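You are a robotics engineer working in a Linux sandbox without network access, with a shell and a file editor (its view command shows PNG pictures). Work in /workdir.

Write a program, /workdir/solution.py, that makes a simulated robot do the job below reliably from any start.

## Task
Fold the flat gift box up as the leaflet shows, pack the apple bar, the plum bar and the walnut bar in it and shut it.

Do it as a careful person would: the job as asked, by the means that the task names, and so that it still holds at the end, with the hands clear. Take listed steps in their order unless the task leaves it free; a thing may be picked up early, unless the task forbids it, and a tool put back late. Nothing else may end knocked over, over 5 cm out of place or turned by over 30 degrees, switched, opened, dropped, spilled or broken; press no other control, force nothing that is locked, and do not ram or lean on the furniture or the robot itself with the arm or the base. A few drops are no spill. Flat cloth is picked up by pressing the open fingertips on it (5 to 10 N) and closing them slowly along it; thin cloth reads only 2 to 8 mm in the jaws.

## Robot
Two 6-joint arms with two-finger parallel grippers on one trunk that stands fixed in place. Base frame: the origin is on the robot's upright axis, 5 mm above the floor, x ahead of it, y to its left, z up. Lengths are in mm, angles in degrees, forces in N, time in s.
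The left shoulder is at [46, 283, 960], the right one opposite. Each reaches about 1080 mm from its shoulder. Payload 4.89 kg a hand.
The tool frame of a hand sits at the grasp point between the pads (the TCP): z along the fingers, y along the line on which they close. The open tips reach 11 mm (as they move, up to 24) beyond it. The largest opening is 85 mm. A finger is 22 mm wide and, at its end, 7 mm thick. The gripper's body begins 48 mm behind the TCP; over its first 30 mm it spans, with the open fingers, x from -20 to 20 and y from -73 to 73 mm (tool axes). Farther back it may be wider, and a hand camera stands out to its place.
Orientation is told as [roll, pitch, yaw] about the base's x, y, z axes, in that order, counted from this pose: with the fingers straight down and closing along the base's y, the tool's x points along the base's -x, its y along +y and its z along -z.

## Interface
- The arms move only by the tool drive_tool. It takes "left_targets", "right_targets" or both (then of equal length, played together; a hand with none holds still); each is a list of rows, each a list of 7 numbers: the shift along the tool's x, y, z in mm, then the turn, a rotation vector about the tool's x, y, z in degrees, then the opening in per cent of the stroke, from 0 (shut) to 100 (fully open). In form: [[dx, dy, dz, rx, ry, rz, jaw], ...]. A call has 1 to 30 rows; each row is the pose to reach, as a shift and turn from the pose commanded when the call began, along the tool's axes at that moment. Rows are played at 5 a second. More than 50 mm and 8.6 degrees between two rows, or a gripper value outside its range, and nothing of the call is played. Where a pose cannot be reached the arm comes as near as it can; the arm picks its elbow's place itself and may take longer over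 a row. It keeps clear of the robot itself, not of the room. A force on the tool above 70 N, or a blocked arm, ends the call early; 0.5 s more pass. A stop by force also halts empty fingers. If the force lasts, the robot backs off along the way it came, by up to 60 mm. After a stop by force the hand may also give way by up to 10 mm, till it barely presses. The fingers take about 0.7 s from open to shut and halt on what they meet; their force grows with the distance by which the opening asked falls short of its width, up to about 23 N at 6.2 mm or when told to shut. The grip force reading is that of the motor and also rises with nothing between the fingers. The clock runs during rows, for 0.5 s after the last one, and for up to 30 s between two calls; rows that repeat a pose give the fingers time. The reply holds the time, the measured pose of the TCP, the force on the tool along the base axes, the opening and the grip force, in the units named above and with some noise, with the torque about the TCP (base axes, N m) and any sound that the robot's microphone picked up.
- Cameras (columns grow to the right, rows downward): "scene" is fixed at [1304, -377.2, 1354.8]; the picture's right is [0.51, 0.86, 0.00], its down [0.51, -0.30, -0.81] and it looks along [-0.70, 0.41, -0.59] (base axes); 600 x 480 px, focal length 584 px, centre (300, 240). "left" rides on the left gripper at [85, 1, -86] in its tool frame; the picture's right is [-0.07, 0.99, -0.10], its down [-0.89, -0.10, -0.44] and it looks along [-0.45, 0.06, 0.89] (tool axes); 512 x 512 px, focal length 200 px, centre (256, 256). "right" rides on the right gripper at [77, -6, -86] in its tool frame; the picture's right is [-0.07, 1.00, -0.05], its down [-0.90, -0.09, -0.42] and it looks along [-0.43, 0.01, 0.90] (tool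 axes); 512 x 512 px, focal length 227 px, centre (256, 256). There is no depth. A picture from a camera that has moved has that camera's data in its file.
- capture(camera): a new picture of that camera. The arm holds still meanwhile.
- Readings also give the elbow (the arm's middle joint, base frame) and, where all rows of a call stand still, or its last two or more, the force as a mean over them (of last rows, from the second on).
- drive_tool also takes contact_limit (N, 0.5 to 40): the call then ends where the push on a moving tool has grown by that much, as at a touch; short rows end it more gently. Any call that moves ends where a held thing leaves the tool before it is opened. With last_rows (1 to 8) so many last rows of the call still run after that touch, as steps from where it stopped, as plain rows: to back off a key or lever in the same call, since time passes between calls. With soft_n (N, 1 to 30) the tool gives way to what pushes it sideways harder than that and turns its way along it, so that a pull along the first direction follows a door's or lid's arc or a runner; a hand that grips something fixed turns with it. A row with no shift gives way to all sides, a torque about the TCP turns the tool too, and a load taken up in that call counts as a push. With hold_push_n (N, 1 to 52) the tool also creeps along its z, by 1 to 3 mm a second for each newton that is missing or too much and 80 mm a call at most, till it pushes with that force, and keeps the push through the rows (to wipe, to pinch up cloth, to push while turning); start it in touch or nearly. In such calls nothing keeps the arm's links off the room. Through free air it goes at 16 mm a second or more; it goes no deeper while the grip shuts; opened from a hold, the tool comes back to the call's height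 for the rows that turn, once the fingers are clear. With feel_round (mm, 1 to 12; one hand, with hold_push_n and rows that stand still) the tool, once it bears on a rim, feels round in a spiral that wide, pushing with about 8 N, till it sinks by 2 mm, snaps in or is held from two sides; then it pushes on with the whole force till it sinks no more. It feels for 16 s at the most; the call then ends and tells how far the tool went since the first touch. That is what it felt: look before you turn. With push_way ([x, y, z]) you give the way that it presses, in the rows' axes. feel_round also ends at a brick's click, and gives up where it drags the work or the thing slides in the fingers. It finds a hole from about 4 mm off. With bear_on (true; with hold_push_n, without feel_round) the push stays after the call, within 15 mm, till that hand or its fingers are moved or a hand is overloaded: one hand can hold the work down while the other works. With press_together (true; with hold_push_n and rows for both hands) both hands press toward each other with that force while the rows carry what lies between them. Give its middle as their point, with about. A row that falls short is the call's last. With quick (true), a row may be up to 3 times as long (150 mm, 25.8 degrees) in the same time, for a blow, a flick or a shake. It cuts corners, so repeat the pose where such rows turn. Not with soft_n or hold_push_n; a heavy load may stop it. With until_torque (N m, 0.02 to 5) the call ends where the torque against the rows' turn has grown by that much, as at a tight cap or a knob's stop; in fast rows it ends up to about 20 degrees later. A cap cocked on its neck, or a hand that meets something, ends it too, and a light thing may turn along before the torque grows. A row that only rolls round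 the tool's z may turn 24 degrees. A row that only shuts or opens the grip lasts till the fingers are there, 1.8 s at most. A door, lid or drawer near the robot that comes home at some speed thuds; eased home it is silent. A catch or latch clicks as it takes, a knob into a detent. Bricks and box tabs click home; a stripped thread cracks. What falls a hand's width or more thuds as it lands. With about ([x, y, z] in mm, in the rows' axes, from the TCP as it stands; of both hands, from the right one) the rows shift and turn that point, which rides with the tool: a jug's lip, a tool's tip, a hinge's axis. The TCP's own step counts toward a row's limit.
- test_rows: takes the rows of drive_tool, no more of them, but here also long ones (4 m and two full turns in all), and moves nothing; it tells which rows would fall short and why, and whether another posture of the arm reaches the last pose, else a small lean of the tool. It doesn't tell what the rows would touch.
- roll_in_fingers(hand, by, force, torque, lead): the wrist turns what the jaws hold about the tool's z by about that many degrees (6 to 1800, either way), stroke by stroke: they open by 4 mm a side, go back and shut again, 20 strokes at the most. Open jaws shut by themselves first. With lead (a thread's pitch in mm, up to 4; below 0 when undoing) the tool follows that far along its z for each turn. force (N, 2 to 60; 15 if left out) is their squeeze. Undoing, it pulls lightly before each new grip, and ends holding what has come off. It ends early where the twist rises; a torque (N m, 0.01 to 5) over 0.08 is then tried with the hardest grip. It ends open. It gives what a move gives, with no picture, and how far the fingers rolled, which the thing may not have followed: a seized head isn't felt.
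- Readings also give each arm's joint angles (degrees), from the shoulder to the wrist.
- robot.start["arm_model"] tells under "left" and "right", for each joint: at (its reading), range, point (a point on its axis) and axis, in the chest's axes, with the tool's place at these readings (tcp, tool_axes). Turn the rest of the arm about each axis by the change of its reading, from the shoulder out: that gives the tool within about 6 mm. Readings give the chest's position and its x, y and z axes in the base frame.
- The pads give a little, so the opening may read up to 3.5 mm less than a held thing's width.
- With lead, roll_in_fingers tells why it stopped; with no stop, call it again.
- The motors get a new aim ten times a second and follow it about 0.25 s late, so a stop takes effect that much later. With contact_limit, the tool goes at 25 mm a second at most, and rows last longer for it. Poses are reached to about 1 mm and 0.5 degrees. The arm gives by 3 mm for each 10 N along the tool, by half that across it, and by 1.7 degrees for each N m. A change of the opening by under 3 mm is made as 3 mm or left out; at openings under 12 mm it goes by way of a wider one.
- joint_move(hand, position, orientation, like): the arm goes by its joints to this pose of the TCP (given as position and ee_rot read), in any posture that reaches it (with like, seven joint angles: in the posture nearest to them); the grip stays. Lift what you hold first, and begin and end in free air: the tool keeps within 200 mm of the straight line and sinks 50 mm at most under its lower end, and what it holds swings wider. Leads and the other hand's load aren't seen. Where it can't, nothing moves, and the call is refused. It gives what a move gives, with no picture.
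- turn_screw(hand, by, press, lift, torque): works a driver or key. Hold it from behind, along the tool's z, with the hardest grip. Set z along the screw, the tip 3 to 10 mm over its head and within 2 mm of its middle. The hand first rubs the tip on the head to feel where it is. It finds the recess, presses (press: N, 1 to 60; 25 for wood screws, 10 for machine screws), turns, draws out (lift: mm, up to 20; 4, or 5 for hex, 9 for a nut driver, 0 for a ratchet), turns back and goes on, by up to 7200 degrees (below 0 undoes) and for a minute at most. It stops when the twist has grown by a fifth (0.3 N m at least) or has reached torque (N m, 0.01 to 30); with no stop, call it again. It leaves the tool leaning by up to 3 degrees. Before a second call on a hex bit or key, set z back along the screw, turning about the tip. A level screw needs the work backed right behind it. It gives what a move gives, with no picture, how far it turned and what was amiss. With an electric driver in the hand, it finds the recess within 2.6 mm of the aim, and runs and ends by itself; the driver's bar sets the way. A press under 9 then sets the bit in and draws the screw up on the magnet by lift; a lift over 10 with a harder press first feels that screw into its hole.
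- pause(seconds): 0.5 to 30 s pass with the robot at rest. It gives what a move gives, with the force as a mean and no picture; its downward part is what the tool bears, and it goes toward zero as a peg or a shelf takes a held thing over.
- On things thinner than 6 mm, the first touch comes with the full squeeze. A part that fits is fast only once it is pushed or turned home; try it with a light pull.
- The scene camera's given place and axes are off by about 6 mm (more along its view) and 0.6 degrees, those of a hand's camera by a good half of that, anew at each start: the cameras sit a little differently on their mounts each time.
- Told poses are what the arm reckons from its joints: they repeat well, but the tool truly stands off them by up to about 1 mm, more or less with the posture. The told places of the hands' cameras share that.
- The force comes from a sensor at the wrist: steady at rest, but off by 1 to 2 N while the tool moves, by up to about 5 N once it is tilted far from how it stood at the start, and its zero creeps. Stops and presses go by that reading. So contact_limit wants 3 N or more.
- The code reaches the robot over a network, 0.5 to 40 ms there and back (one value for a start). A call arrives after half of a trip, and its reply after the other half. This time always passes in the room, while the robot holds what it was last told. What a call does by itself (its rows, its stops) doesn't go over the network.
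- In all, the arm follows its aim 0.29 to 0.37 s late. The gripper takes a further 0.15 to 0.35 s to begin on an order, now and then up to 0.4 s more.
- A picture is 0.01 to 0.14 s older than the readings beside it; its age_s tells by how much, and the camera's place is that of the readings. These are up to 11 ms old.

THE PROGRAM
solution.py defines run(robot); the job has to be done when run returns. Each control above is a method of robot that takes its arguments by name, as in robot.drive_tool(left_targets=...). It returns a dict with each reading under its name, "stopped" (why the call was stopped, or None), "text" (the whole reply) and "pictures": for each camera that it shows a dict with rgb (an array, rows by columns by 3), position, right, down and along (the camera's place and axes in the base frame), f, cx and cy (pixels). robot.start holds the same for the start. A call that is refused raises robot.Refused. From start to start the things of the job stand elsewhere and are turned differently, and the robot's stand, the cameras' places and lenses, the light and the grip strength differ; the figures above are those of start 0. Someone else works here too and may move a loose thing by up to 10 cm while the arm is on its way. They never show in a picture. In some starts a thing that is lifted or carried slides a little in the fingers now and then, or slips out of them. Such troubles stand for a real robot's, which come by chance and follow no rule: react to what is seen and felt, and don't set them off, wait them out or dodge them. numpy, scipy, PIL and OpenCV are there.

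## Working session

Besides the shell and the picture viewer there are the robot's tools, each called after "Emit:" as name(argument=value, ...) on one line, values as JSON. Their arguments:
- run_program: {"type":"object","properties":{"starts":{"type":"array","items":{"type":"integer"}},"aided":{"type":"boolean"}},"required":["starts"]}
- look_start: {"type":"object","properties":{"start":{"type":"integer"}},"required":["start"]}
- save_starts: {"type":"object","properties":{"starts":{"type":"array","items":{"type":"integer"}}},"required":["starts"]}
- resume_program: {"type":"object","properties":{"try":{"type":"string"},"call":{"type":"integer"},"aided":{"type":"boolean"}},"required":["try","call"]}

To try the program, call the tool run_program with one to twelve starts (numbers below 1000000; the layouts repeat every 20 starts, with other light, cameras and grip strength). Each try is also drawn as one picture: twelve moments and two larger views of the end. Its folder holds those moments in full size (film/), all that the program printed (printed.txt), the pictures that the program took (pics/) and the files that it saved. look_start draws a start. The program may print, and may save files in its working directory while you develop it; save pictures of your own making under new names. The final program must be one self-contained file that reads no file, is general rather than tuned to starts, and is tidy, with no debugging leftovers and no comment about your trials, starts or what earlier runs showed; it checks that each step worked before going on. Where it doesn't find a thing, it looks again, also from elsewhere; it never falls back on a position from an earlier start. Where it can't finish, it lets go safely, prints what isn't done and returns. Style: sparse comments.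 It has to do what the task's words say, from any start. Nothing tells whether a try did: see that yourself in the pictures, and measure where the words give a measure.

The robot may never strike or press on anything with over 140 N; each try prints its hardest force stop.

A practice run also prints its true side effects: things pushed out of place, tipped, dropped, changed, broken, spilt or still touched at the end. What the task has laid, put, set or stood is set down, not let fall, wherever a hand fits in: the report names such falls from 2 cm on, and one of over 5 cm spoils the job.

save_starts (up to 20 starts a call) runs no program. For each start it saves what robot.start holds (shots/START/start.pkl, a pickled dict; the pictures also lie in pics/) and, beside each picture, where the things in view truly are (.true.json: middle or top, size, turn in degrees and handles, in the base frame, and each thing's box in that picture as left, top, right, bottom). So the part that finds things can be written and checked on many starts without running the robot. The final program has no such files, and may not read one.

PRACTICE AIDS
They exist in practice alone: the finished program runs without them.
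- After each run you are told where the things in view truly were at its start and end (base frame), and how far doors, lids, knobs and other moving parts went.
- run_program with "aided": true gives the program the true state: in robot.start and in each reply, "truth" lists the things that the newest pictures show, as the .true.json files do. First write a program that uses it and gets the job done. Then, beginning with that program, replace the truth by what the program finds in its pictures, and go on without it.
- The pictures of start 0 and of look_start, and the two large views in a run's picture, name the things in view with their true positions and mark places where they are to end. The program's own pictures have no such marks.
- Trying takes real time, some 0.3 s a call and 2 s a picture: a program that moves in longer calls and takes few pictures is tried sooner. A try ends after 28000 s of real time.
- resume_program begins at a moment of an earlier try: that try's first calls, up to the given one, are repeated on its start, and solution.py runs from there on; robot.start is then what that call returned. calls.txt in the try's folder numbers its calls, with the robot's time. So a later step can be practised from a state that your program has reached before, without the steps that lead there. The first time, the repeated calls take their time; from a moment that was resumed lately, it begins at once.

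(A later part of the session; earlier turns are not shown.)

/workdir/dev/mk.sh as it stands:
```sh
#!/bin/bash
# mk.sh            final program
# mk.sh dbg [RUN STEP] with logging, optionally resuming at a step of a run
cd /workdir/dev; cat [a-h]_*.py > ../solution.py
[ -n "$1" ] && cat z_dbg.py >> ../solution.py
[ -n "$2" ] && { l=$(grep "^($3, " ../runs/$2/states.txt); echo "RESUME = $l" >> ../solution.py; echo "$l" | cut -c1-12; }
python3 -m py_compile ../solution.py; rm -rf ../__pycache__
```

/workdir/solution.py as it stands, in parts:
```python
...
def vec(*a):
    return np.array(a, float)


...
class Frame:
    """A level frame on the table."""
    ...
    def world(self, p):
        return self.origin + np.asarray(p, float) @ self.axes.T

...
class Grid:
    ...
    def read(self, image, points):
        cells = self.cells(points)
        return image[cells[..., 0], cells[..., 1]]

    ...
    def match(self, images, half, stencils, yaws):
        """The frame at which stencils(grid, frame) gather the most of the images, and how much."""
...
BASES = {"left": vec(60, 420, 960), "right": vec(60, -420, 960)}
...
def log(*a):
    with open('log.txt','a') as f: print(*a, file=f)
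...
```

Emit:
run_program(starts=[56,57,58,59,60,62,66,52,53,54,38,65], aided=true)

```text
start 56: the program ran to its end; ended at 622 s after 353 calls; force stops 0; side effects: none; picture: runs/059_start56/film.png
truly, at the start (base frame, mm): flat gift box middle [671.0, -94.0, 740.0], turned -89.0 degrees; apple bar middle [466.0, 148.0, 746.0], turned -8.0 degrees; flat gift box inside top [673.0, -94.0, 741.0], turned -89.0 degrees; plum bar middle [623.0, 125.0, 746.0], turned 125.0 degrees; walnut bar middle [768.0, 143.0, 746.0], turned -78.0 degrees; flat gift box right side middle [673.0, -199.0, 740.0], turned to 0.0 degrees (shut 90.0, open 0.0); flat gift box right front ear middle [560.0, -201.0, 740.0], turned to -0.0 degrees (shut 90.0, open 0.0); leaflet middle [638.0, 310.0, 871.0], turned 5.0 degrees; flat gift box right back ear middle [783.0, -198.0, 740.0], turned to 0.0 degrees (shut 90.0, open 0.0); flat gift box front wall middle [560.0, -95.0, 740.0], turned to -0.0 degrees (shut 90.0, open 0.0); flat gift box wall top middle [533.0, -96.0, 740.0], turned to -0.0 degrees (shut 90.0, open 0.0); flat gift box back wall middle [782.0, -92.0, 740.0], turned to -0.0 degrees (shut 90.0, open 0.0); flat gift box inner wall middle [506.0, -96.0, 740.0], turned to 0.0 degrees (shut 90.0, open 0.0); flat gift box left side middle [670.0, 12.0, 740.0], turned to 0.0 degrees (shut 90.0, open 0.0); flat gift box right lid wing middle [892.0, -186.0, 740.0], turned to 0.0 degrees (shut 90.0, open 0.0); flat gift box left front ear middle [557.0, 10.0, 740.0], turned to -0.0 degrees (shut 90.0, open 0.0)
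truly, at the end (base frame, mm): leaflet middle [638.0, 310.0, 871.0], turned 5.0 degrees
truly, parts that move: flat gift box right side turns from 90 (shut) to 0 (open) degrees: 0 at the start, 0 to 154.3 on the way, 89.7 at the end; flat gift box right front ear turns from 90 (shut) to 0 (open) degrees: -0 at the start, -57.5 to 153.1 on the way, 89.6 at the end; flat gift box right back ear turns from 90 (shut) to 0 (open) degrees: 0 at the start, -57.5 to 161.7 on the way, 91.3 at the end; flat gift box front wall turns from 90 (shut) to 0 (open) degrees: -0 at the start, -0 to 90.6 on the way, 89.4 at the end; flat gift box wall top turns from 90 (shut) to 0 (open) degrees: -0 at the start, -0.1 to 92.6 on the way, 89.2 at the end; flat gift box back wall turns from 90 (shut) to 0 (open) degrees: -0 at the start, -0.2 to 90.6 on the way, 89.9 at the end; flat gift box inner wall turns from 90 (shut) to 0 (open) degrees: 0 at the start, 0 to 126.4 on the way, 90 at the end; flat gift box left side turns from 90 (shut) to 0 (open) degrees: 0 at the start, 0 to 153 on the way, 90 at the end

start 57: the program ran to its end; ended at 621 s after 360 calls; force stops 0; side effects: none; picture: runs/059_start57/film.png
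truly, at the start (base frame, mm): flat gift box middle [638.0, -97.0, 732.0], turned -99.0 degrees; apple bar middle [474.0, 144.0, 740.0], turned -79.0 degrees; flat gift box inside top [640.0, -98.0, 734.0], turned -99.0 degrees; plum bar middle [781.0, 149.0, 740.0], turned -137.0 degrees; walnut bar middle [606.0, 123.0, 740.0], turned 168.0 degrees; flat gift box right side middle [621.0, -202.0, 732.0], turned to 0.0 degrees (shut 90.0, open 0.0); flat gift box right front ear middle [510.0, -184.0, 732.0], turned to -0.0 degrees (shut 90.0, open 0.0); flat gift box right back ear middle [730.0, -219.0, 732.0], turned to 0.0 degrees (shut 90.0, open 0.0); flat gift box front wall middle [528.0, -80.0, 732.0], turned to -0.0 degrees (shut 90.0, open 0.0); leaflet middle [685.0, 330.0, 864.0], turned -2.0 degrees; flat gift box wall top middle [501.0, -76.0, 732.0], turned to -0.0 degrees (shut 90.0, open 0.0); flat gift box inner wall middle [475.0, -71.0, 732.0], turned to 0.0 degrees (shut 90.0, open 0.0); flat gift box back wall middle [747.0, -115.0, 732.0], turned to -0.0 degrees (shut 90.0, open 0.0); flat gift box left front ear middle [543.0, 24.0, 732.0], turned to -0.0 degrees (shut 90.0, open 0.0); flat gift box right lid wing middle [840.0, -226.0, 732.0], turned to 0.0 degrees (shut 90.0, open 0.0); flat gift box left side middle [654.0, 7.0, 732.0], turned to 0.0 degrees (shut 90.0, open 0.0)
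truly, at the end (base frame, mm): leaflet middle [685.0, 330.0, 864.0], turned -2.0 degrees
truly, parts that move: flat gift box right side turns from 90 (shut) to 0 (open) degrees: 0 at the start, 0 to 154.5 on the way, 90 at the end; flat gift box right front ear turns from 90 (shut) to 0 (open) degrees: -0 at the start, -58.3 to 152.6 on the way, 89.6 at the end; flat gift box right back ear turns from 90 (shut) to 0 (open) degrees: 0 at the start, -58.2 to 161.6 on the way, 91.1 at the end; flat gift box front wall turns from 90 (shut) to 0 (open) degrees: -0 at the start, -0 to 90.6 on the way, 89.4 at the end; flat gift box wall top turns from 90 (shut) to 0 (open) degrees: -0 at the start, -0.2 to 92.6 on the way, 89.4 at the end; flat gift box inner wall turns from 90 (shut) to 0 (open) degrees: 0 at the start, 0 to 127 on the way, 89.8 at the end; flat gift box back wall turns from 90 (shut) to 0 (open) degrees: -0 at the start, -0.1 to 90.6 on the way, 90.2 at the end; flat gift box left front ear turns from 90 (shut) to 0 (open) degrees: -0 at the start, -57.3 to 153.5 on the way, 89.6 at the end

start 58: the program ran to its end; ended at 638 s after 364 calls; force stops 0; side effects: none; picture: runs/059_start58/film.png
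truly, at the start (base frame, mm): flat gift box middle [548.0, -170.0, 740.0], turned -105.0 degrees; apple bar middle [569.0, 24.0, 748.0], turned -90.0 degrees; flat gift box inside top [550.0, -171.0, 742.0], turned -105.0 degrees; plum bar middle [818.0, -31.0, 748.0], turned 1.0 degrees; walnut bar middle [436.0, 95.0, 748.0], turned 164.0 degrees; leaflet middle [690.0, 184.0, 872.0], turned -12.0 degrees; flat gift box right back ear middle [628.0, -301.0, 740.0], turned to 0.0 degrees (shut 90.0, open 0.0); flat gift box right lid wing middle [736.0, -320.0, 740.0], turned to 0.0 degrees (shut 90.0, open 0.0); flat gift box right side middle [521.0, -272.0, 740.0], turned to 0.0 degrees (shut 90.0, open 0.0); flat gift box back wall middle [655.0, -199.0, 740.0], turned to -0.0 degrees (shut 90.0, open 0.0); flat gift box lid middle [757.0, -227.0, 740.0], turned to 0.0 degrees (shut 90.0, open 0.0); flat gift box left front ear middle [467.0, -39.0, 740.0], turned to -0.0 degrees (shut 90.0, open 0.0); flat gift box left side middle [576.0, -68.0, 740.0], turned to 0.0 degrees (shut 90.0, open 0.0); flat gift box lid flap middle [855.0, -253.0, 740.0], turned to 0.0 degrees (shut 90.0, open 0.0); flat gift box right front ear middle [412.0, -243.0, 740.0], turned to -0.0 degrees (shut 90.0, open 0.0); flat gift box left back ear middle [682.0, -97.0, 740.0], turned to 0.0 degrees (shut 90.0, open 0.0)
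truly, at the end (base frame, mm): flat gift box inside top [507.0, -168.0, 742.0], turned -105.0 degrees; flat gift box right lid wing middle [487.0, -243.0, 769.0], turned to 87.8 degrees (shut 90.0, open 0.0); flat gift box right side middle [484.0, -246.0, 765.0], turned to 90.0 degrees (shut 90.0, open 0.0); leaflet middle [690.0, 184.0, 872.0], turned -12.0 degrees; flat gift box lid middle [510.0, -169.0, 787.0], turned to 90.6 degrees (shut 90.0, open 0.0); flat gift box wall top middle [425.0, -145.0, 789.0], turned to 90.4 degrees (shut 90.0, open 0.0)
truly, parts that move: flat gift box right back ear turns from 90 (shut) to 0 (open) degrees: 0 at the start, -59 to 162.6 on the way, 91.7 at the end; flat gift box right lid wing turns from 90 (shut) to 0 (open) degrees: 0 at the start, 0 to 142.3 on the way, 87.8 at the end; flat gift box right side turns from 90 (shut) to 0 (open) degrees: 0 at the start, 0 to 154.8 on the way, 90 at the end; flat gift box back wall turns from 90 (shut) to 0 (open) degrees: -0 at the start, -0.1 to 90.6 on the way, 90.3 at the end; flat gift box lid turns from 90 (shut) to 0 (open) degrees: 0 at the start, -1.5 to 90.6 on the way, 90.6 at the end; flat gift box left front ear turns from 90 (shut) to 0 (open) degrees: -0 at the start, -56.7 to 153.9 on the way, 89.6 at the end; flat gift box left side turns from 90 (shut) to 0 (open) degrees: 0 at the start, 0 to 154.1 on the way, 90.5 at the end; flat gift box lid flap turns from 90 (shut) to 0 (open) degrees: 0 at the start, 0 to 137.9 on the way, 89.7 at the end

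start 59: the program ran to its end; ended at 709 s after 408 calls; force stops 0; side effects: none; picture: runs/059_start59/film.png
truly, at the start (base frame, mm): flat gift box middle [658.0, 47.0, 747.0], turned -93.0 degrees; apple bar middle [444.0, 226.0, 755.0], turned -5.0 degrees; flat gift box inside top [659.0, 46.0, 749.0], turned -93.0 degrees; plum bar middle [606.0, 258.0, 755.0], turned 56.0 degrees; walnut bar middle [835.0, 303.0, 755.0], turned -179.0 degrees; leaflet middle [605.0, 422.0, 879.0], turned 12.0 degrees; flat gift box right front ear middle [540.0, -53.0, 747.0], turned to -0.0 degrees (shut 90.0, open 0.0); flat gift box right side middle [653.0, -59.0, 747.0], turned to 0.0 degrees (shut 90.0, open 0.0); flat gift box front wall middle [547.0, 52.0, 747.0], turned to -0.0 degrees (shut 90.0, open 0.0); flat gift box wall top middle [520.0, 53.0, 747.0], turned to -0.0 degrees (shut 90.0, open 0.0); flat gift box inner wall middle [493.0, 55.0, 747.0], turned to 0.0 degrees (shut 90.0, open 0.0); flat gift box right back ear middle [763.0, -64.0, 747.0], turned to 0.0 degrees (shut 90.0, open 0.0); flat gift box back wall middle [768.0, 41.0, 747.0], turned to -0.0 degrees (shut 90.0, open 0.0); flat gift box left front ear middle [551.0, 157.0, 747.0], turned to -0.0 degrees (shut 90.0, open 0.0); flat gift box left side middle [663.0, 152.0, 747.0], turned to 0.0 degrees (shut 90.0, open 0.0); flat gift box right lid wing middle [872.0, -60.0, 747.0], turned to 0.0 degrees (shut 90.0, open 0.0)
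truly, at the end (base frame, mm): flat gift box inside top [545.0, -16.0, 749.0], turned -70.0 degrees; leaflet middle [605.0, 422.0, 879.0], turned 12.0 degrees
truly, parts that move: flat gift box right front ear turns from 90 (shut) to 0 (open) degrees: -0 at the start, -61.2 to 152.8 on the way, 89.6 at the end; flat gift box right side turns from 90 (shut) to 0 (open) degrees: 0 at the start, 0 to 155.4 on the way, 90.2 at the end; flat gift box front wall turns from 90 (shut) to 0 (open) degrees: -0 at the start, -0 to 90.6 on the way, 89.4 at the end; flat gift box wall top turns from 90 (shut) to 0 (open) degrees: -0 at the start, -0 to 97.4 on the way, 91 at the end; flat gift box inner wall turns from 90 (shut) to 0 (open) degrees: 0 at the start, 0 to 109.1 on the way, 88.2 at the end; flat gift box right back ear turns from 90 (shut) to 0 (open) degrees: 0 at the start, -61.2 to 161.9 on the way, 91.4 at the end; flat gift box back wall turns from 90 (shut) to 0 (open) degrees: -0 at the start, -0.8 to 90.5 on the way, 90.1 at the end; flat gift box left front ear turns from 90 (shut) to 0 (open) degrees: -0 at the start, -53.8 to 154.3 on the way, 89.6 at the end

start 60: the program ran to its end; ended at 646 s after 367 calls; force stops 0; side effects: none; picture: runs/059_start60/film.png
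truly, at the start (base frame, mm): flat gift box middle [617.0, -68.0, 737.0], turned -83.0 degrees; apple bar middle [508.0, 120.0, 743.0], turned 124.0 degrees; flat gift box inside top [618.0, -68.0, 738.0], turned -83.0 degrees; plum bar middle [918.0, 180.0, 743.0], turned -153.0 degrees; walnut bar middle [662.0, 180.0, 743.0], turned -14.0 degrees; leaflet middle [653.0, 361.0, 868.0], turned 11.0 degrees; flat gift box right back ear middle [738.0, -160.0, 737.0], turned to 0.0 degrees (shut 90.0, open 0.0); flat gift box right side middle [629.0, -173.0, 737.0], turned to 0.0 degrees (shut 90.0, open 0.0); flat gift box right front ear middle [517.0, -186.0, 737.0], turned to -0.0 degrees (shut 90.0, open 0.0); flat gift box right lid wing middle [846.0, -138.0, 737.0], turned to 0.0 degrees (shut 90.0, open 0.0); flat gift box back wall middle [727.0, -55.0, 737.0], turned to -0.0 degrees (shut 90.0, open 0.0); flat gift box lid middle [832.0, -43.0, 737.0], turned to 0.0 degrees (shut 90.0, open 0.0); flat gift box front wall middle [507.0, -81.0, 737.0], turned to -0.0 degrees (shut 90.0, open 0.0); flat gift box wall top middle [480.0, -84.0, 737.0], turned to -0.0 degrees (shut 90.0, open 0.0); flat gift box left side middle [605.0, 37.0, 737.0], turned to 0.0 degrees (shut 90.0, open 0.0); flat gift box left front ear middle [493.0, 24.0, 737.0], turned to -0.0 degrees (shut 90.0, open 0.0)
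truly, at the end (base frame, mm): leaflet middle [653.0, 361.0, 868.0], turned 11.0 degrees
truly, parts that move: flat gift box right back ear turns from 90 (shut) to 0 (open) degrees: 0 at the start, -59.1 to 161.9 on the way, 91 at the end; flat gift box right side turns from 90 (shut) to 0 (open) degrees: 0 at the start, 0 to 154.8 on the way, 89.7 at the end; flat gift box right front ear turns from 90 (shut) to 0 (open) degrees: -0 at the start, -59.1 to 152.6 on the way, 89.6 at the end; flat gift box right lid wing turns from 90 (shut) to 0 (open) degrees: 0 at the start, 0 to 144 on the way, 87.8 at the end; flat gift box back wall turns from 90 (shut) to 0 (open) degrees: -0 at the start, -0.2 to 90.6 on the way, 90.2 at the end; flat gift box lid turns from 90 (shut) to 0 (open) degrees: 0 at the start, -1.4 to 90.1 on the way, 90.1 at the end; flat gift box front wall turns from 90 (shut) to 0 (open) degrees: -0 at the start, -0 to 90.6 on the way, 89.4 at the end; flat gift box wall top turns from 90 (shut) to 0 (open) degrees: -0 at the start, -0 to 93.7 on the way, 90.4 at the end

start 62: the program ran to its end; ended at 684 s after 427 calls; force stops 5, the hardest at 149 N; side effects: none; picture: runs/059_start62/film.png
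truly, at the start (base frame, mm): flat gift box middle [625.0, -230.0, 751.0], turned 85.0 degrees; apple bar middle [457.0, -8.0, 759.0], turned 15.0 degrees; flat gift box inside top [623.0, -229.0, 753.0], turned 85.0 degrees; plum bar middle [604.0, -49.0, 759.0], turned -26.0 degrees; walnut bar middle [853.0, -88.0, 759.0], turned -36.0 degrees; leaflet middle [658.0, 130.0, 882.0], turned -14.0 degrees; flat gift box left side middle [616.0, -335.0, 751.0], turned to 0.0 degrees (shut 90.0, open 0.0); flat gift box left back ear middle [506.0, -325.0, 751.0], turned to 0.0 degrees (shut 90.0, open 0.0); flat gift box left front ear middle [728.0, -344.0, 751.0], turned to -0.0 degrees (shut 90.0, open 0.0); flat gift box back wall middle [514.0, -220.0, 751.0], turned to -0.0 degrees (shut 90.0, open 0.0); flat gift box front wall middle [735.0, -239.0, 751.0], turned to -0.0 degrees (shut 90.0, open 0.0); flat gift box wall top middle [762.0, -241.0, 751.0], turned to -0.0 degrees (shut 90.0, open 0.0); flat gift box left lid wing middle [398.0, -306.0, 751.0], turned to 0.0 degrees (shut 90.0, open 0.0); flat gift box right side middle [634.0, -124.0, 751.0], turned to 0.0 degrees (shut 90.0, open 0.0); flat gift box inner wall middle [789.0, -243.0, 751.0], turned to 0.0 degrees (shut 90.0, open 0.0); flat gift box right back ear middle [524.0, -115.0, 751.0], turned to 0.0 degrees (shut 90.0, open 0.0)
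truly, at the end (base frame, mm): flat gift box left lid wing middle [534.0, -271.0, 780.0], turned to 87.9 degrees (shut 90.0, open 0.0); flat gift box left side middle [534.0, -275.0, 775.0], turned to 90.5 degrees (shut 90.0, open 0.0); flat gift box lid middle [553.0, -196.0, 799.0], turned to 90.1 degrees (shut 90.0, open 0.0); flat gift box wall top middle [638.0, -221.0, 799.0], turned to 90.3 degrees (shut 90.0, open 0.0); flat gift box back wall middle [475.0, -172.0, 775.0], turned to 90.5 degrees (shut 90.0, open 0.0); leaflet middle [658.0, 130.0, 882.0], turned -14.0 degrees
truly, parts that move: flat gift box left side turns from 90 (shut) to 0 (open) degrees: 0 at the start, 0 to 154.9 on the way, 90.5 at the end; flat gift box left back ear turns from 90 (shut) to 0 (open) degrees: 0 at the start, -59.2 to 161.9 on the way, 91.3 at the end; flat gift box left front ear turns from 90 (shut) to 0 (open) degrees: -0 at the start, -59.3 to 153.8 on the way, 89.6 at the end; flat gift box back wall turns from 90 (shut) to 0 (open) degrees: -0 at the start, -0.8 to 90.5 on the way, 90.5 at the end; flat gift box front wall turns from 90 (shut) to 0 (open) degrees: -0 at the start, -0 to 90.6 on the way, 89.4 at the end; flat gift box wall top turns from 90 (shut) to 0 (open) degrees: -0 at the start, -0.1 to 93.9 on the way, 90.3 at the end; flat gift box left lid wing turns from 90 (shut) to 0 (open) degrees: 0 at the start, 0 to 143.7 on the way, 87.9 at the end; flat gift box right side turns from 90 (shut) to 0 (open) degrees: 0 at the start, 0 to 155.3 on the way, 89.5 at the end

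start 66: the program ran to its end; ended at 653 s after 378 calls; force stops 0; side effects: none; picture: runs/059_start66/film.png
truly, at the start (base frame, mm): flat gift box middle [668.0, -134.0, 737.0], turned 68.0 degrees; apple bar middle [897.0, -22.0, 744.0], turned -99.0 degrees; flat gift box inside top [666.0, -133.0, 738.0], turned 68.0 degrees; plum bar middle [528.0, 188.0, 744.0], turned -37.0 degrees; walnut bar middle [678.0, 126.0, 744.0], turned -175.0 degrees; flat gift box left side middle [628.0, -231.0, 737.0], turned to 0.0 degrees (shut 90.0, open 0.0); flat gift box left back ear middle [526.0, -189.0, 737.0], turned to 0.0 degrees (shut 90.0, open 0.0); flat gift box back wall middle [565.0, -92.0, 737.0], turned to -0.0 degrees (shut 90.0, open 0.0); flat gift box left front ear middle [732.0, -274.0, 737.0], turned to -0.0 degrees (shut 90.0, open 0.0); flat gift box front wall middle [770.0, -176.0, 737.0], turned to -0.0 degrees (shut 90.0, open 0.0); leaflet middle [793.0, 275.0, 868.0], turned -32.0 degrees; flat gift box wall top middle [796.0, -186.0, 737.0], turned to -0.0 degrees (shut 90.0, open 0.0); flat gift box right side middle [708.0, -36.0, 737.0], turned to 0.0 degrees (shut 90.0, open 0.0); flat gift box inner wall middle [821.0, -196.0, 737.0], turned to 0.0 degrees (shut 90.0, open 0.0); flat gift box right back ear middle [606.0, 6.0, 737.0], turned to 0.0 degrees (shut 90.0, open 0.0); flat gift box left lid wing middle [429.0, -139.0, 737.0], turned to 0.0 degrees (shut 90.0, open 0.0)
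truly, at the end (base frame, mm): 
truly, parts that move: flat gift box left side turns from 90 (shut) to 0 (open) degrees: 0 at the start, 0 to 157.6 on the way, 91.2 at the end; flat gift box left back ear turns from 90 (shut) to 0 (open) degrees: 0 at the start, -68 to 162.3 on the way, 92.7 at the end; flat gift box back wall turns from 90 (shut) to 0 (open) degrees: -0 at the start, -0.6 to 90.5 on the way, 90.4 at the end; flat gift box left front ear turns from 90 (shut) to 0 (open) degrees: -0 at the start, -68.1 to 155.1 on the way, 89.6 at the end; flat gift box front wall turns from 90 (shut) to 0 (open) degrees: -0 at the start, -0 to 90.6 on the way, 89.4 at the end; flat gift box wall top turns from 90 (shut) to 0 (open) degrees: -0 at the start, -0 to 94.3 on the way, 90 at the end; flat gift box right side turns from 90 (shut) to 0 (open) degrees: 0 at the start, 0 to 153.4 on the way, 89.5 at the end; flat gift box inner wall turns from 90 (shut) to 0 (open) degrees: 0 at the start, 0 to 127 on the way, 89.2 at the end

start 52: the program ran to its end; ended at 656 s after 372 calls; force stops 0; side effects: none; picture: runs/059_start52/film.png
truly, at the start (base frame, mm): flat gift box middle [610.0, -246.0, 744.0], turned -109.0 degrees; apple bar middle [818.0, -75.0, 751.0], turned -115.0 degrees; flat gift box inside top [612.0, -246.0, 746.0], turned -109.0 degrees; plum bar middle [682.0, -20.0, 751.0], turned 2.0 degrees; walnut bar middle [483.0, -18.0, 751.0], turned 86.0 degrees; leaflet middle [709.0, 132.0, 875.0], turned -6.0 degrees; flat gift box right back ear middle [680.0, -381.0, 744.0], turned to 0.0 degrees (shut 90.0, open 0.0); flat gift box right side middle [576.0, -345.0, 744.0], turned to 0.0 degrees (shut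 90.0, open 0.0); flat gift box back wall middle [715.0, -282.0, 744.0], turned to -0.0 degrees (shut 90.0, open 0.0); flat gift box right lid wing middle [786.0, -408.0, 744.0], turned to 0.0 degrees (shut 90.0, open 0.0); flat gift box lid middle [815.0, -317.0, 744.0], turned to 0.0 degrees (shut 90.0, open 0.0); flat gift box left front ear middle [539.0, -109.0, 744.0], turned to -0.0 degrees (shut 90.0, open 0.0); flat gift box right front ear middle [469.0, -308.0, 744.0], turned to -0.0 degrees (shut 90.0, open 0.0); flat gift box front wall middle [506.0, -209.0, 744.0], turned to -0.0 degrees (shut 90.0, open 0.0); flat gift box left back ear middle [749.0, -182.0, 744.0], turned to 0.0 degrees (shut 90.0, open 0.0); flat gift box left side middle [645.0, -146.0, 744.0], turned to 0.0 degrees (shut 90.0, open 0.0)
truly, at the end (base frame, mm): flat gift box inside top [488.0, -230.0, 746.0], turned -102.0 degrees; flat gift box right lid wing middle [471.0, -306.0, 773.0], turned to 87.8 degrees (shut 90.0, open 0.0); flat gift box right side middle [468.0, -309.0, 768.0], turned to 90.0 degrees (shut 90.0, open 0.0); flat gift box lid middle [491.0, -230.0, 791.0], turned to 90.3 degrees (shut 90.0, open 0.0); flat gift box wall top middle [404.0, -211.0, 792.0], turned to 90.0 degrees (shut 90.0, open 0.0); flat gift box lid flap middle [411.0, -213.0, 771.0], turned to 90.0 degrees (shut 90.0, open 0.0); flat gift box inner wall middle [408.0, -212.0, 769.0], turned to 89.2 degrees (shut 90.0, open 0.0); flat gift box front wall middle [401.0, -211.0, 768.0], turned to 89.4 degrees (shut 90.0, open 0.0); flat gift box back wall middle [570.0, -248.0, 768.0], turned to 90.3 degrees (shut 90.0, open 0.0)
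truly, parts that move: flat gift box right back ear turns from 90 (shut) to 0 (open) degrees: 0 at the start, -65 to 162.1 on the way, 91.6 at the end; flat gift box right side turns from 90 (shut) to 0 (open) degrees: 0 at the start, 0 to 156.6 on the way, 90 at the end; flat gift box back wall turns from 90 (shut) to 0 (open) degrees: -0 at the start, -0.1 to 90.6 on the way, 90.3 at the end; flat gift box right lid wing turns from 90 (shut) to 0 (open) degrees: 0 at the start, 0 to 141.8 on the way, 87.8 at the end; flat gift box lid turns from 90 (shut) to 0 (open) degrees: 0 at the start, -1.3 to 90.3 on the way, 90.3 at the end; flat gift box left front ear turns from 90 (shut) to 0 (open) degrees: -0 at the start, -58 to 153.2 on the way, 89.6 at the end; flat gift box right front ear turns from 90 (shut) to 0 (open) degrees: -0 at the start, -65.1 to 153.2 on the way, 89.6 at the end; flat gift box front wall turns from 90 (shut) to 0 (open) degrees: -0 at the start, -0 to 90.7 on the way, 89.4 at the end

start 53: the program ran to its end; ended at 636 s after 349 calls; force stops 0; side effects: none; picture: runs/059_start53/film.png
truly, at the start (base frame, mm): flat gift box middle [523.0, -177.0, 744.0], turned -133.0 degrees; apple bar middle [694.0, -9.0, 752.0], turned 8.0 degrees; flat gift box inside top [524.0, -179.0, 745.0], turned -133.0 degrees; plum bar middle [499.0, 58.0, 752.0], turned -92.0 degrees; walnut bar middle [612.0, 71.0, 752.0], turned -12.0 degrees; leaflet middle [642.0, 228.0, 875.0], turned -9.0 degrees; flat gift box right lid wing middle [620.0, -397.0, 744.0], turned to 0.0 degrees (shut 90.0, open 0.0); flat gift box lid middle [682.0, -324.0, 744.0], turned to -0.0 degrees (shut 90.0, open 0.0); flat gift box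 lid flap middle [756.0, -393.0, 744.0], turned to 0.0 degrees (shut 90.0, open 0.0); flat gift box right back ear middle [533.0, -330.0, 744.0], turned to 0.0 degrees (shut 90.0, open 0.0); flat gift box back wall middle [605.0, -253.0, 744.0], turned to -0.0 degrees (shut 90.0, open 0.0); flat gift box left lid wing middle [749.0, -256.0, 744.0], turned to 0.0 degrees (shut 90.0, open 0.0); flat gift box left front ear middle [512.0, -24.0, 744.0], turned to -0.0 degrees (shut 90.0, open 0.0); flat gift box left back ear middle [676.0, -175.0, 744.0], turned to 0.0 degrees (shut 90.0, open 0.0); flat gift box right side middle [452.0, -255.0, 744.0], turned to 0.0 degrees (shut 90.0, open 0.0); flat gift box left side middle [595.0, -100.0, 744.0], turned to -0.0 degrees (shut 90.0, open 0.0)
truly, at the end (base frame, mm): flat gift box inside top [509.0, -173.0, 745.0], turned -104.0 degrees; leaflet middle [642.0, 228.0, 875.0], turned -9.0 degrees; flat gift box right lid wing middle [491.0, -249.0, 772.0], turned to 87.9 degrees (shut 90.0, open 0.0); flat gift box right side middle [488.0, -252.0, 768.0], turned to 90.2 degrees (shut 90.0, open 0.0); flat gift box lid middle [512.0, -174.0, 791.0], turned to 90.4 degrees (shut 90.0, open 0.0); flat gift box wall top middle [426.0, -153.0, 792.0], turned to 90.4 degrees (shut 90.0, open 0.0)
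truly, parts that move: flat gift box right lid wing turns from 90 (shut) to 0 (open) degrees: 0 at the start, 0 to 142.6 on the way, 87.9 at the end; flat gift box lid turns from 90 (shut) to 0 (open) degrees: -0 at the start, -1.2 to 90.4 on the way, 90.4 at the end; flat gift box lid flap turns from 90 (shut) to 0 (open) degrees: 0 at the start, 0 to 139.6 on the way, 89.9 at the end; flat gift box right back ear turns from 90 (shut) to 0 (open) degrees: 0 at the start, -67.5 to 164.3 on the way, 92.4 at the end; flat gift box back wall turns from 90 (shut) to 0 (open) degrees: -0 at the start, -0.1 to 90.6 on the way, 90.3 at the end; flat gift box left lid wing turns from 90 (shut) to 0 (open) degrees: 0 at the start, 0 to 140.5 on the way, 87.9 at the end; flat gift box left front ear turns from 90 (shut) to 0 (open) degrees: -0 at the start, -51.5 to 153.3 on the way, 89.6 at the end; flat gift box left back ear turns from 90 (shut) to 0 (open) degrees: 0 at the start, -51.4 to 161.8 on the way, 92.1 at the end

start 54: the program ran to its end; ended at 626 s after 350 calls; force stops 0; side effects: none; picture: runs/059_start54/film.png
truly, at the start (base frame, mm): flat gift box middle [625.0, -200.0, 740.0], turned -104.0 degrees; apple bar middle [549.0, 32.0, 747.0], turned 62.0 degrees; flat gift box inside top [626.0, -200.0, 741.0], turned -104.0 degrees; plum bar middle [780.0, 20.0, 747.0], turned -31.0 degrees; walnut bar middle [665.0, 4.0, 747.0], turned -160.0 degrees; leaflet middle [775.0, 190.0, 871.0], turned -6.0 degrees; flat gift box right front ear middle [490.0, -276.0, 740.0], turned to -0.0 degrees (shut 90.0, open 0.0); flat gift box front wall middle [517.0, -174.0, 740.0], turned to -0.0 degrees (shut 90.0, open 0.0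); flat gift box left front ear middle [540.0, -71.0, 740.0], turned to -0.0 degrees (shut 90.0, open 0.0); flat gift box wall top middle [490.0, -167.0, 740.0], turned to -0.0 degrees (shut 90.0, open 0.0); flat gift box inner wall middle [464.0, -161.0, 740.0], turned to 0.0 degrees (shut 90.0, open 0.0); flat gift box right side middle [600.0, -302.0, 740.0], turned to 0.0 degrees (shut 90.0, open 0.0); flat gift box left side middle [649.0, -97.0, 740.0], turned to 0.0 degrees (shut 90.0, open 0.0); flat gift box right back ear middle [707.0, -328.0, 740.0], turned to 0.0 degrees (shut 90.0, open 0.0); flat gift box back wall middle [732.0, -226.0, 740.0], turned to -0.0 degrees (shut 90.0, open 0.0); flat gift box left back ear middle [756.0, -123.0, 740.0], turned to 0.0 degrees (shut 90.0, open 0.0)
truly, at the end (base frame, mm): flat gift box inside top [528.0, -159.0, 741.0], turned -105.0 degrees; flat gift box right lid wing middle [508.0, -234.0, 768.0], turned to 87.9 degrees (shut 90.0, open 0.0); flat gift box right side middle [505.0, -237.0, 764.0], turned to 90.2 degrees (shut 90.0, open 0.0)
truly, parts that move: flat gift box right front ear turns from 90 (shut) to 0 (open) degrees: -0 at the start, -62.1 to 152.9 on the way, 89.6 at the end; flat gift box front wall turns from 90 (shut) to 0 (open) degrees: -0 at the start, -0 to 90.6 on the way, 89.4 at the end; flat gift box left front ear turns from 90 (shut) to 0 (open) degrees: -0 at the start, -53.1 to 153.3 on the way, 89.6 at the end; flat gift box wall top turns from 90 (shut) to 0 (open) degrees: -0 at the start, -0 to 93 on the way, 89.7 at the end; flat gift box inner wall turns from 90 (shut) to 0 (open) degrees: 0 at the start, 0 to 126.9 on the way, 89.4 at the end; flat gift box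 right side turns from 90 (shut) to 0 (open) degrees: 0 at the start, 0 to 155.7 on the way, 90.2 at the end; flat gift box left side turns from 90 (shut) to 0 (open) degrees: 0 at the start, 0 to 153.1 on the way, 90.3 at the end; flat gift box right back ear turns from 90 (shut) to 0 (open) degrees: 0 at the start, -62 to 160.7 on the way, 91.5 at the end

start 38: the program ran to its end; ended at 639 s after 366 calls; force stops 0; side effects: none; picture: runs/059_start38/film.png
truly, at the start (base frame, mm): flat gift box middle [548.0, -170.0, 740.0], turned -105.0 degrees; apple bar middle [569.0, 24.0, 748.0], turned -90.0 degrees; flat gift box inside top [550.0, -171.0, 742.0], turned -105.0 degrees; plum bar middle [818.0, -31.0, 748.0], turned 1.0 degrees; walnut bar middle [436.0, 95.0, 748.0], turned 164.0 degrees; leaflet middle [690.0, 184.0, 872.0], turned -12.0 degrees; flat gift box left front ear middle [467.0, -39.0, 740.0], turned to -0.0 degrees (shut 90.0, open 0.0); flat gift box right side middle [521.0, -272.0, 740.0], turned to 0.0 degrees (shut 90.0, open 0.0); flat gift box right front ear middle [412.0, -243.0, 740.0], turned to -0.0 degrees (shut 90.0, open 0.0); flat gift box left side middle [576.0, -68.0, 740.0], turned to 0.0 degrees (shut 90.0, open 0.0); flat gift box front wall middle [442.0, -142.0, 740.0], turned to -0.0 degrees (shut 90.0, open 0.0); flat gift box right back ear middle [628.0, -301.0, 740.0], turned to 0.0 degrees (shut 90.0, open 0.0); flat gift box wall top middle [415.0, -134.0, 740.0], turned to -0.0 degrees (shut 90.0, open 0.0); flat gift box back wall middle [655.0, -199.0, 740.0], turned to -0.0 degrees (shut 90.0, open 0.0); flat gift box inner wall middle [389.0, -127.0, 740.0], turned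 to 0.0 degrees (shut 90.0, open 0.0); flat gift box left back ear middle [682.0, -97.0, 740.0], turned to 0.0 degrees (shut 90.0, open 0.0)
truly, at the end (base frame, mm): flat gift box inside top [506.0, -169.0, 742.0], turned -106.0 degrees; flat gift box right lid wing middle [485.0, -244.0, 769.0], turned to 87.7 degrees (shut 90.0, open 0.0); flat gift box right side middle [482.0, -247.0, 765.0], turned to 89.5 degrees (shut 90.0, open 0.0); leaflet middle [690.0, 184.0, 872.0], turned -12.0 degrees; flat gift box lid middle [508.0, -170.0, 788.0], turned to 90.1 degrees (shut 90.0, open 0.0); flat gift box wall top middle [423.0, -146.0, 789.0], turned to 89.6 degrees (shut 90.0, open 0.0)
truly, parts that move: flat gift box left front ear turns from 90 (shut) to 0 (open) degrees: -0 at the start, -59.8 to 153.6 on the way, 89.6 at the end; flat gift box right side turns from 90 (shut) to 0 (open) degrees: 0 at the start, 0 to 155.2 on the way, 89.5 at the end; flat gift box right front ear turns from 90 (shut) to 0 (open) degrees: -0 at the start, -60.3 to 155 on the way, 89.6 at the end; flat gift box left side turns from 90 (shut) to 0 (open) degrees: 0 at the start, 0 to 155.1 on the way, 90.6 at the end; flat gift box front wall turns from 90 (shut) to 0 (open) degrees: -0 at the start, -0 to 90.6 on the way, 89.4 at the end; flat gift box right back ear turns from 90 (shut) to 0 (open) degrees: 0 at the start, -60.3 to 162.5 on the way, 92.9 at the end; flat gift box wall top turns from 90 (shut) to 0 (open) degrees: -0 at the start, -0 to 92.8 on the way, 89.6 at the end; flat gift box back wall turns from 90 (shut) to 0 (open) degrees: -0 at the start, -0 to 90.6 on the way, 90.2 at the end

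start 65: the program ran to its end; ended at 686 s after 403 calls; force stops 0; side effects: none; picture: runs/059_start65/film.png
truly, at the start (base frame, mm): flat gift box middle [480.0, -259.0, 747.0], turned -80.0 degrees; apple bar middle [624.0, -68.0, 754.0], turned -10.0 degrees; flat gift box inside top [482.0, -259.0, 749.0], turned -80.0 degrees; plum bar middle [366.0, 36.0, 754.0], turned -46.0 degrees; walnut bar middle [751.0, -66.0, 754.0], turned 123.0 degrees; leaflet middle [630.0, 150.0, 878.0], turned -8.0 degrees; flat gift box right side middle [498.0, -363.0, 747.0], turned to 0.0 degrees (shut 90.0, open 0.0); flat gift box right back ear middle [607.0, -344.0, 747.0], turned to 0.0 degrees (shut 90.0, open 0.0); flat gift box right front ear middle [387.0, -382.0, 747.0], turned to -0.0 degrees (shut 90.0, open 0.0); flat gift box left back ear middle [571.0, -136.0, 747.0], turned to 0.0 degrees (shut 90.0, open 0.0); flat gift box left lid wing middle [681.0, -128.0, 747.0], turned to 0.0 degrees (shut 90.0, open 0.0); flat gift box right lid wing middle [713.0, -316.0, 747.0], turned to 0.0 degrees (shut 90.0, open 0.0); flat gift box left side middle [463.0, -155.0, 747.0], turned to 0.0 degrees (shut 90.0, open 0.0); flat gift box back wall middle [590.0, -240.0, 747.0], turned to -0.0 degrees (shut 90.0, open 0.0); flat gift box front wall middle [371.0, -278.0, 747.0], turned to -0.0 degrees (shut 90.0, open 0.0); flat gift box wall top middle [344.0, -282.0, 747.0], turned to -0.0 degrees (shut 90.0, open 0.0)
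truly, at the end (base frame, mm): flat gift box inside top [469.0, -207.0, 749.0], turned -105.0 degrees; flat gift box right lid wing middle [448.0, -282.0, 776.0], turned to 87.8 degrees (shut 90.0, open 0.0); flat gift box right side middle [446.0, -285.0, 771.0], turned to 90.0 degrees (shut 90.0, open 0.0); flat gift box lid middle [472.0, -208.0, 794.0], turned to 90.4 degrees (shut 90.0, open 0.0); leaflet middle [630.0, 150.0, 878.0], turned -8.0 degrees; flat gift box wall top middle [387.0, -185.0, 795.0], turned to 89.9 degrees (shut 90.0, open 0.0); flat gift box back wall middle [551.0, -230.0, 771.0], turned to 90.3 degrees (shut 90.0, open 0.0); flat gift box lid flap middle [394.0, -186.0, 774.0], turned to 89.9 degrees (shut 90.0, open 0.0); flat gift box inner wall middle [390.0, -186.0, 772.0], turned to 89.2 degrees (shut 90.0, open 0.0); flat gift box front wall middle [384.0, -184.0, 771.0], turned to 89.4 degrees (shut 90.0, open 0.0)
truly, parts that move: flat gift box right side turns from 90 (shut) to 0 (open) degrees: 0 at the start, 0 to 154.9 on the way, 90 at the end; flat gift box right back ear turns from 90 (shut) to 0 (open) degrees: 0 at the start, -59.3 to 161.4 on the way, 92.2 at the end; flat gift box right front ear turns from 90 (shut) to 0 (open) degrees: -0 at the start, -59.4 to 152.8 on the way, 89.6 at the end; flat gift box left back ear turns from 90 (shut) to 0 (open) degrees: 0 at the start, -62.3 to 163.2 on the way, 92 at the end; flat gift box left lid wing turns from 90 (shut) to 0 (open) degrees: 0 at the start, 0 to 143.9 on the way, 88.1 at the end; flat gift box right lid wing turns from 90 (shut) to 0 (open) degrees: 0 at the start, 0 to 142.1 on the way, 87.8 at the end; flat gift box left side turns from 90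 (shut) to 0 (open) degrees: 0 at the start, 0 to 155.8 on the way, 91.1 at the end; flat gift box back wall turns from 90 (shut) to 0 (open) degrees: -0 at the start, -0.1 to 90.6 on the way, 90.3 at the end
```

```bash
cd /workdir && dev/sm 059; grep -n -B3 -A2 "passed its limit" runs/059_start62/log.txt | sed -E 's/stops so far: [0-9]+, the hardest at [0-9]+ N//; s/\(the readings.*//' | cut -c1-200; grep -h "^(5, " runs/059_start62/states.txt | cut -c1-120; grep -h "^(2, " runs/031_start5/states.txt | cut -c1-120
```

```text
18:06:26
059_start38 10 DONE n14 a(2,-47,13,1d) p(-4,-8,13,-179d) w(2,46,13,-180d) BW89 pry21 take9 
059_start52 10 DONE n14 a(4,-43,12,-0d) p(-4,-9,12,1d) w(2,42,12,179d) BW88 pry20 take9 
059_start53 10 DONE n14 a(0,-44,13,-178d) p(-1,-8,13,1d) w(1,44,13,-1d) BW89 pry20 take9 
059_start54 10 DONE n14 a(-2,-43,12,-180d) p(1,-9,12,-1d) w(-2,43,12,1d) BW88 pry19 take9 
059_start56 10 DONE n14 a(3,-45,11,0d) p(3,-8,11,-180d) w(1,46,11,-0d) BW88 pry23 take9 
059_start57 10 DONE n14 a(-1,-45,13,1d) p(-2,-8,13,1d) w(2,45,13,180d) BW90 pry22 take9 
059_start58 10 DONE n14 a(-1,-47,12,-0d) p(0,-10,12,-179d) w(1,45,12,179d) BW90 pry21 take9 
059_start59 10 DONE n14 a(-1,-48,13,1d) p(-1,-9,13,-178d) w(3,42,13,179d) BW89 pry37 take9  2 ease_tabs 1 shows ('wing', -1) True 1 shows flap True 
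059_start60 10 DONE n14 a(3,-46,12,179d) p(3,-11,12,-1d) w(-1,40,12,-1d) BW90 pry21 take9 
059_start62 10 DONE n14 a(2,-41,13,0d) p(-4,-8,13,-180d) w(1,44,13,179d) BW88 pry24 take9  5 passed its limit 
059_start65 10 DONE n14 a(2,-47,12,-1d) p(-2,-9,12,1d) w(1,43,12,-180d) BW88 pry22 take9 
059_start66 10 DONE n14 a(-0,-44,13,179d) p(2,-8,13,178d) w(2,43,13,-180d) BW88 pry19 take9 
349-   track 2.0 err(-3'1,0'6,3'3,-0'4)
350-264 pry 428s r(-131.9,230.5,40.0) F(0.0,-0.2,0.2) |
351-265 approach 429s r(-131.8,230.7,1.9) F(0.5,-0.1,1.2) |
352:266 approach 431s r(-131.5,229.4,0.8) F(0.2,-1.0,1.0) | B(-4,-0,4,-0d,tilt1)  stopped in row 3 (right hand): the force on the tool passed its limit at 115 N 
353-267 <genexpr> 432s r(-140.2,229.9,39.7) F(0.3,-0.3,-0.1) | 
354-268 track cap left |
--
372-   track 2.3 err(-3'8,0'7,3'9,-0'7)
373-281 pry 444s r(-132.3,231.2,39.6) F(0.4,-0.3,0.6) | 
374-282 approach 445s r(-132.1,231.2,1.9) F(0.9,-0.4,0.5) | 
375:283 approach 447s r(-131.9,229.0,0.9) F(1.3,-1.1,-0.4) |  stopped in row 3 (right hand): the force on the tool passed its limit at 116 N 
376-284 <genexpr> 448s r(-139.9,230.6,39.7) F(0.4,0.1,0.0) | 
377-285 track cap left |
--
395-   track 2.8 err(-3'9,-0'2,4'3,-0'7)
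396-298 pry 461s r(-132.1,230.1,40.1) F(0.3,-0.4,-0.1) | B(-4,-0,5,-1d,tilt2) 
397-299 approach 462s r(-131.6,230.7,1.5) F(0.6,0.4,0.4) | 
398:300 approach 464s r(-131.3,228.1,2.3) F(1.5,-3.0,3.3) |  stopped in row 3 (right hand): the force on the tool passed its limit at 136 N 
399:301 <genexpr> 464s r(-132.3,230.8,2.1) F(-1.2,3.1,-0.1) |  stopped in row 1 (right hand): the force on the tool passed its limit at 149 N 
400:302 <genexpr> 465s r(-132.0,230.2,0.9) F(0.6,-2.2,0.5) | B(-4,-3,4,-2d,tilt1)  stopped in row 1 (right hand): the force on the tool passed its limit at 123 N 
401-303 <genexpr> 466s r(-139.8,230.0,39.4) F(0.1,0.8,0.2) | 
402-304 track cap left |
(5, 222, {'box': ([540.637891772697, -187.23723002166446, 748.5733834642593], 76.44604742652493), 'leaflet': ([634.60017
(2, 112, {'box': ([611.0128267839173, -302.91876299450547, 744.8644150819844], 277.2639157756122), 'leaflet': ([614.9286
```

```bash
cd /workdir/dev && ./mk.sh && python3 - <<'X'
import sys,glob,ast; sys.path.insert(0,'/workdir'); sys.dont_write_bytecode=True
from solution import *
np.set_printoptions(suppress=True,precision=0,linewidth=200)
rows=[]
for d in sorted(glob.glob('/workdir/runs/0[45]*_start*')):
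    try: S={}
    except: pass
    try:
        for l in open(d+'/states.txt'):
            k,n,s=ast.literal_eval(l); S[k]=s
        L=open(d+'/log.txt').read().split('\n')
    except Exception as e: continue
    step=None
    for l in L:
        if l.startswith('STEP'): step=int(l.split()[1])
        m=re.match(r'\d+ approach \d+s ([lr])\(([^)]*)\) F\(([^)]*)\)',l)
        if m and step in (1,2,5) and {1:2,2:2,5:5}[step] in S:
            s=S[{1:2,2:2,5:5}[step]]; B=Frame(*s['box']); p=vec(*map(float,m[2].split(','))); F=vec(*map(float,m[3].split(',')))
            if F[2]>2 or 'limit' in l:
                w=B.world(p); hull=cv2.convexHull(np.float32(s['corners'])[:,:2].copy())
                edge=cv2.pointPolygonTest(hull,(float(w[0]),float(w[1])),True)+20
                r=np.linalg.norm((w-BASES['left' if m[1]=='l' else 'right'])[:2])
                rows.append((r,edge,d[-12:],m[1],p,F[2],'limit' in l))
print(len(rows))
for r in sorted(rows,key=lambda r:r[0])[:22]: print(f'{r[0]:.0f} {r[1]:.0f}',*r[2:])
print()
for r in sorted(rows,key=lambda r:r[1])[:30]: print(f'{r[0]:.0f} {r[1]:.0f}',*r[2:])
X
```

```text
250
276 10 /059_start62 r [-132.  230.    1.] 13.7 False
277 11 /059_start62 r [-132.  229.    1.] -0.4 True
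277 10 /059_start62 r [-132.  229.    1.] 1.0 True
278 12 /059_start62 r [-131.  228.    2.] 3.3 True
279 44 /049_start22 r [-132.  230.    0.] 8.6 False
280 37 /052_start42 r [-132.  231.    1.] -2.3 True
283 47 /045_start22 r [-132.  229.   -0.] 9.5 False
393 33 /059_start53 r [145.   1.   0.] 11.5 False
393 35 /051_start33 r [144.  -1.   1.] 7.7 False
401 -10 /059_start66 r [-102.  232.    4.] 6.9 False
402 -8 /049_start26 r [-102.  231.    3.] 8.7 False
405 -6 /052_start46 r [-102.  232.    2.] 4.7 False
432 79 /045_start23 r [145.   0.   1.] 8.1 False
433 82 /052_start43 r [144.  -1.   0.] 5.7 False
459 32 /051_start32 r [144.  -1.   0.] 7.0 False
459 33 /059_start52 r [144.  -1.   0.] 10.2 False
460 25 /059_start38 r [144.  -1.   0.] 7.4 False
461 26 /045_start18 r [144.  -0.   0.] 7.0 False
463 10 /051_start31 r [144.  -1.   0.] 6.6 False
463 9 /049_start31 r [144.  -1.   0.] 8.3 False
464 10 /052_start51 r [145.  -0.   1.] 7.2 False
468 20 /045_start31 r [115.   0.   3.] 7.6 False

608 -71 /052_start42 l [ 14. 323.   1.] 5.1 False
615 -68 /049_start22 l [ 16. 323.   2.] 3.2 False
616 -63 /045_start22 l [ 15. 322.   1.] 6.6 False
544 -55 /059_start62 l [ 15. 323.   2.] 4.8 False
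730 -19 /051_start40 r [102. 230.   3.] 4.4 False
733 -15 /059_start60 r [102. 230.   3.] 8.7 False
720 -12 /059_start56 r [132. 230.   0.] 7.2 False
724 -12 /051_start37 r [132. 229.  -0.] 3.3 False
401 -10 /059_start66 r [-102.  232.    4.] 6.9 False
402 -8 /049_start26 r [-102.  231.    3.] 8.7 False
719 -8 /049_start36 r [132. 229.   0.] 9.7 False
405 -6 /052_start46 r [-102.  232.    2.] 4.7 False
735 -5 /059_start57 r [102. 230.   2.] 6.9 False
582 -3 /051_start37 r [146.   0.  -0.] 4.2 False
585 -1 /059_start57 r [144.   1.  -0.] 6.1 False
742 -0 /052_start41 r [144.   0.   0.] 6.3 False
486 0 /049_start26 l [ 14. 323.   3.] 7.2 False
743 1 /049_start21 r [144.  -0.   1.] 8.0 False
482 2 /052_start46 l [ 15. 323.   2.] 12.6 False
486 3 /059_start66 l [ 15. 323.   3.] 12.5 False
880 4 /051_start40 r [ 15. 354.  -0.] 3.9 False
728 6 /045_start30 r [144.  -0.  -0.] 4.2 False
547 7 /052_start42 l [132. 230.   0.] 9.6 False
728 8 /052_start50 r [145.   1.   1.] 7.5 False
725 8 /052_start50 r [132. 230.   1.] 7.1 False
731 9 /052_start47 r [102. 230.   3.] 9.3 False
555 9 /049_start22 l [132. 230.   0.] 6.7 False
463 9 /049_start31 r [144.  -1.   0.] 8.3 False
276 10 /059_start62 r [-132.  230.    1.] 13.7 False
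464 10 /052_start51 r [145.  -0.   1.] 7.2 False
```

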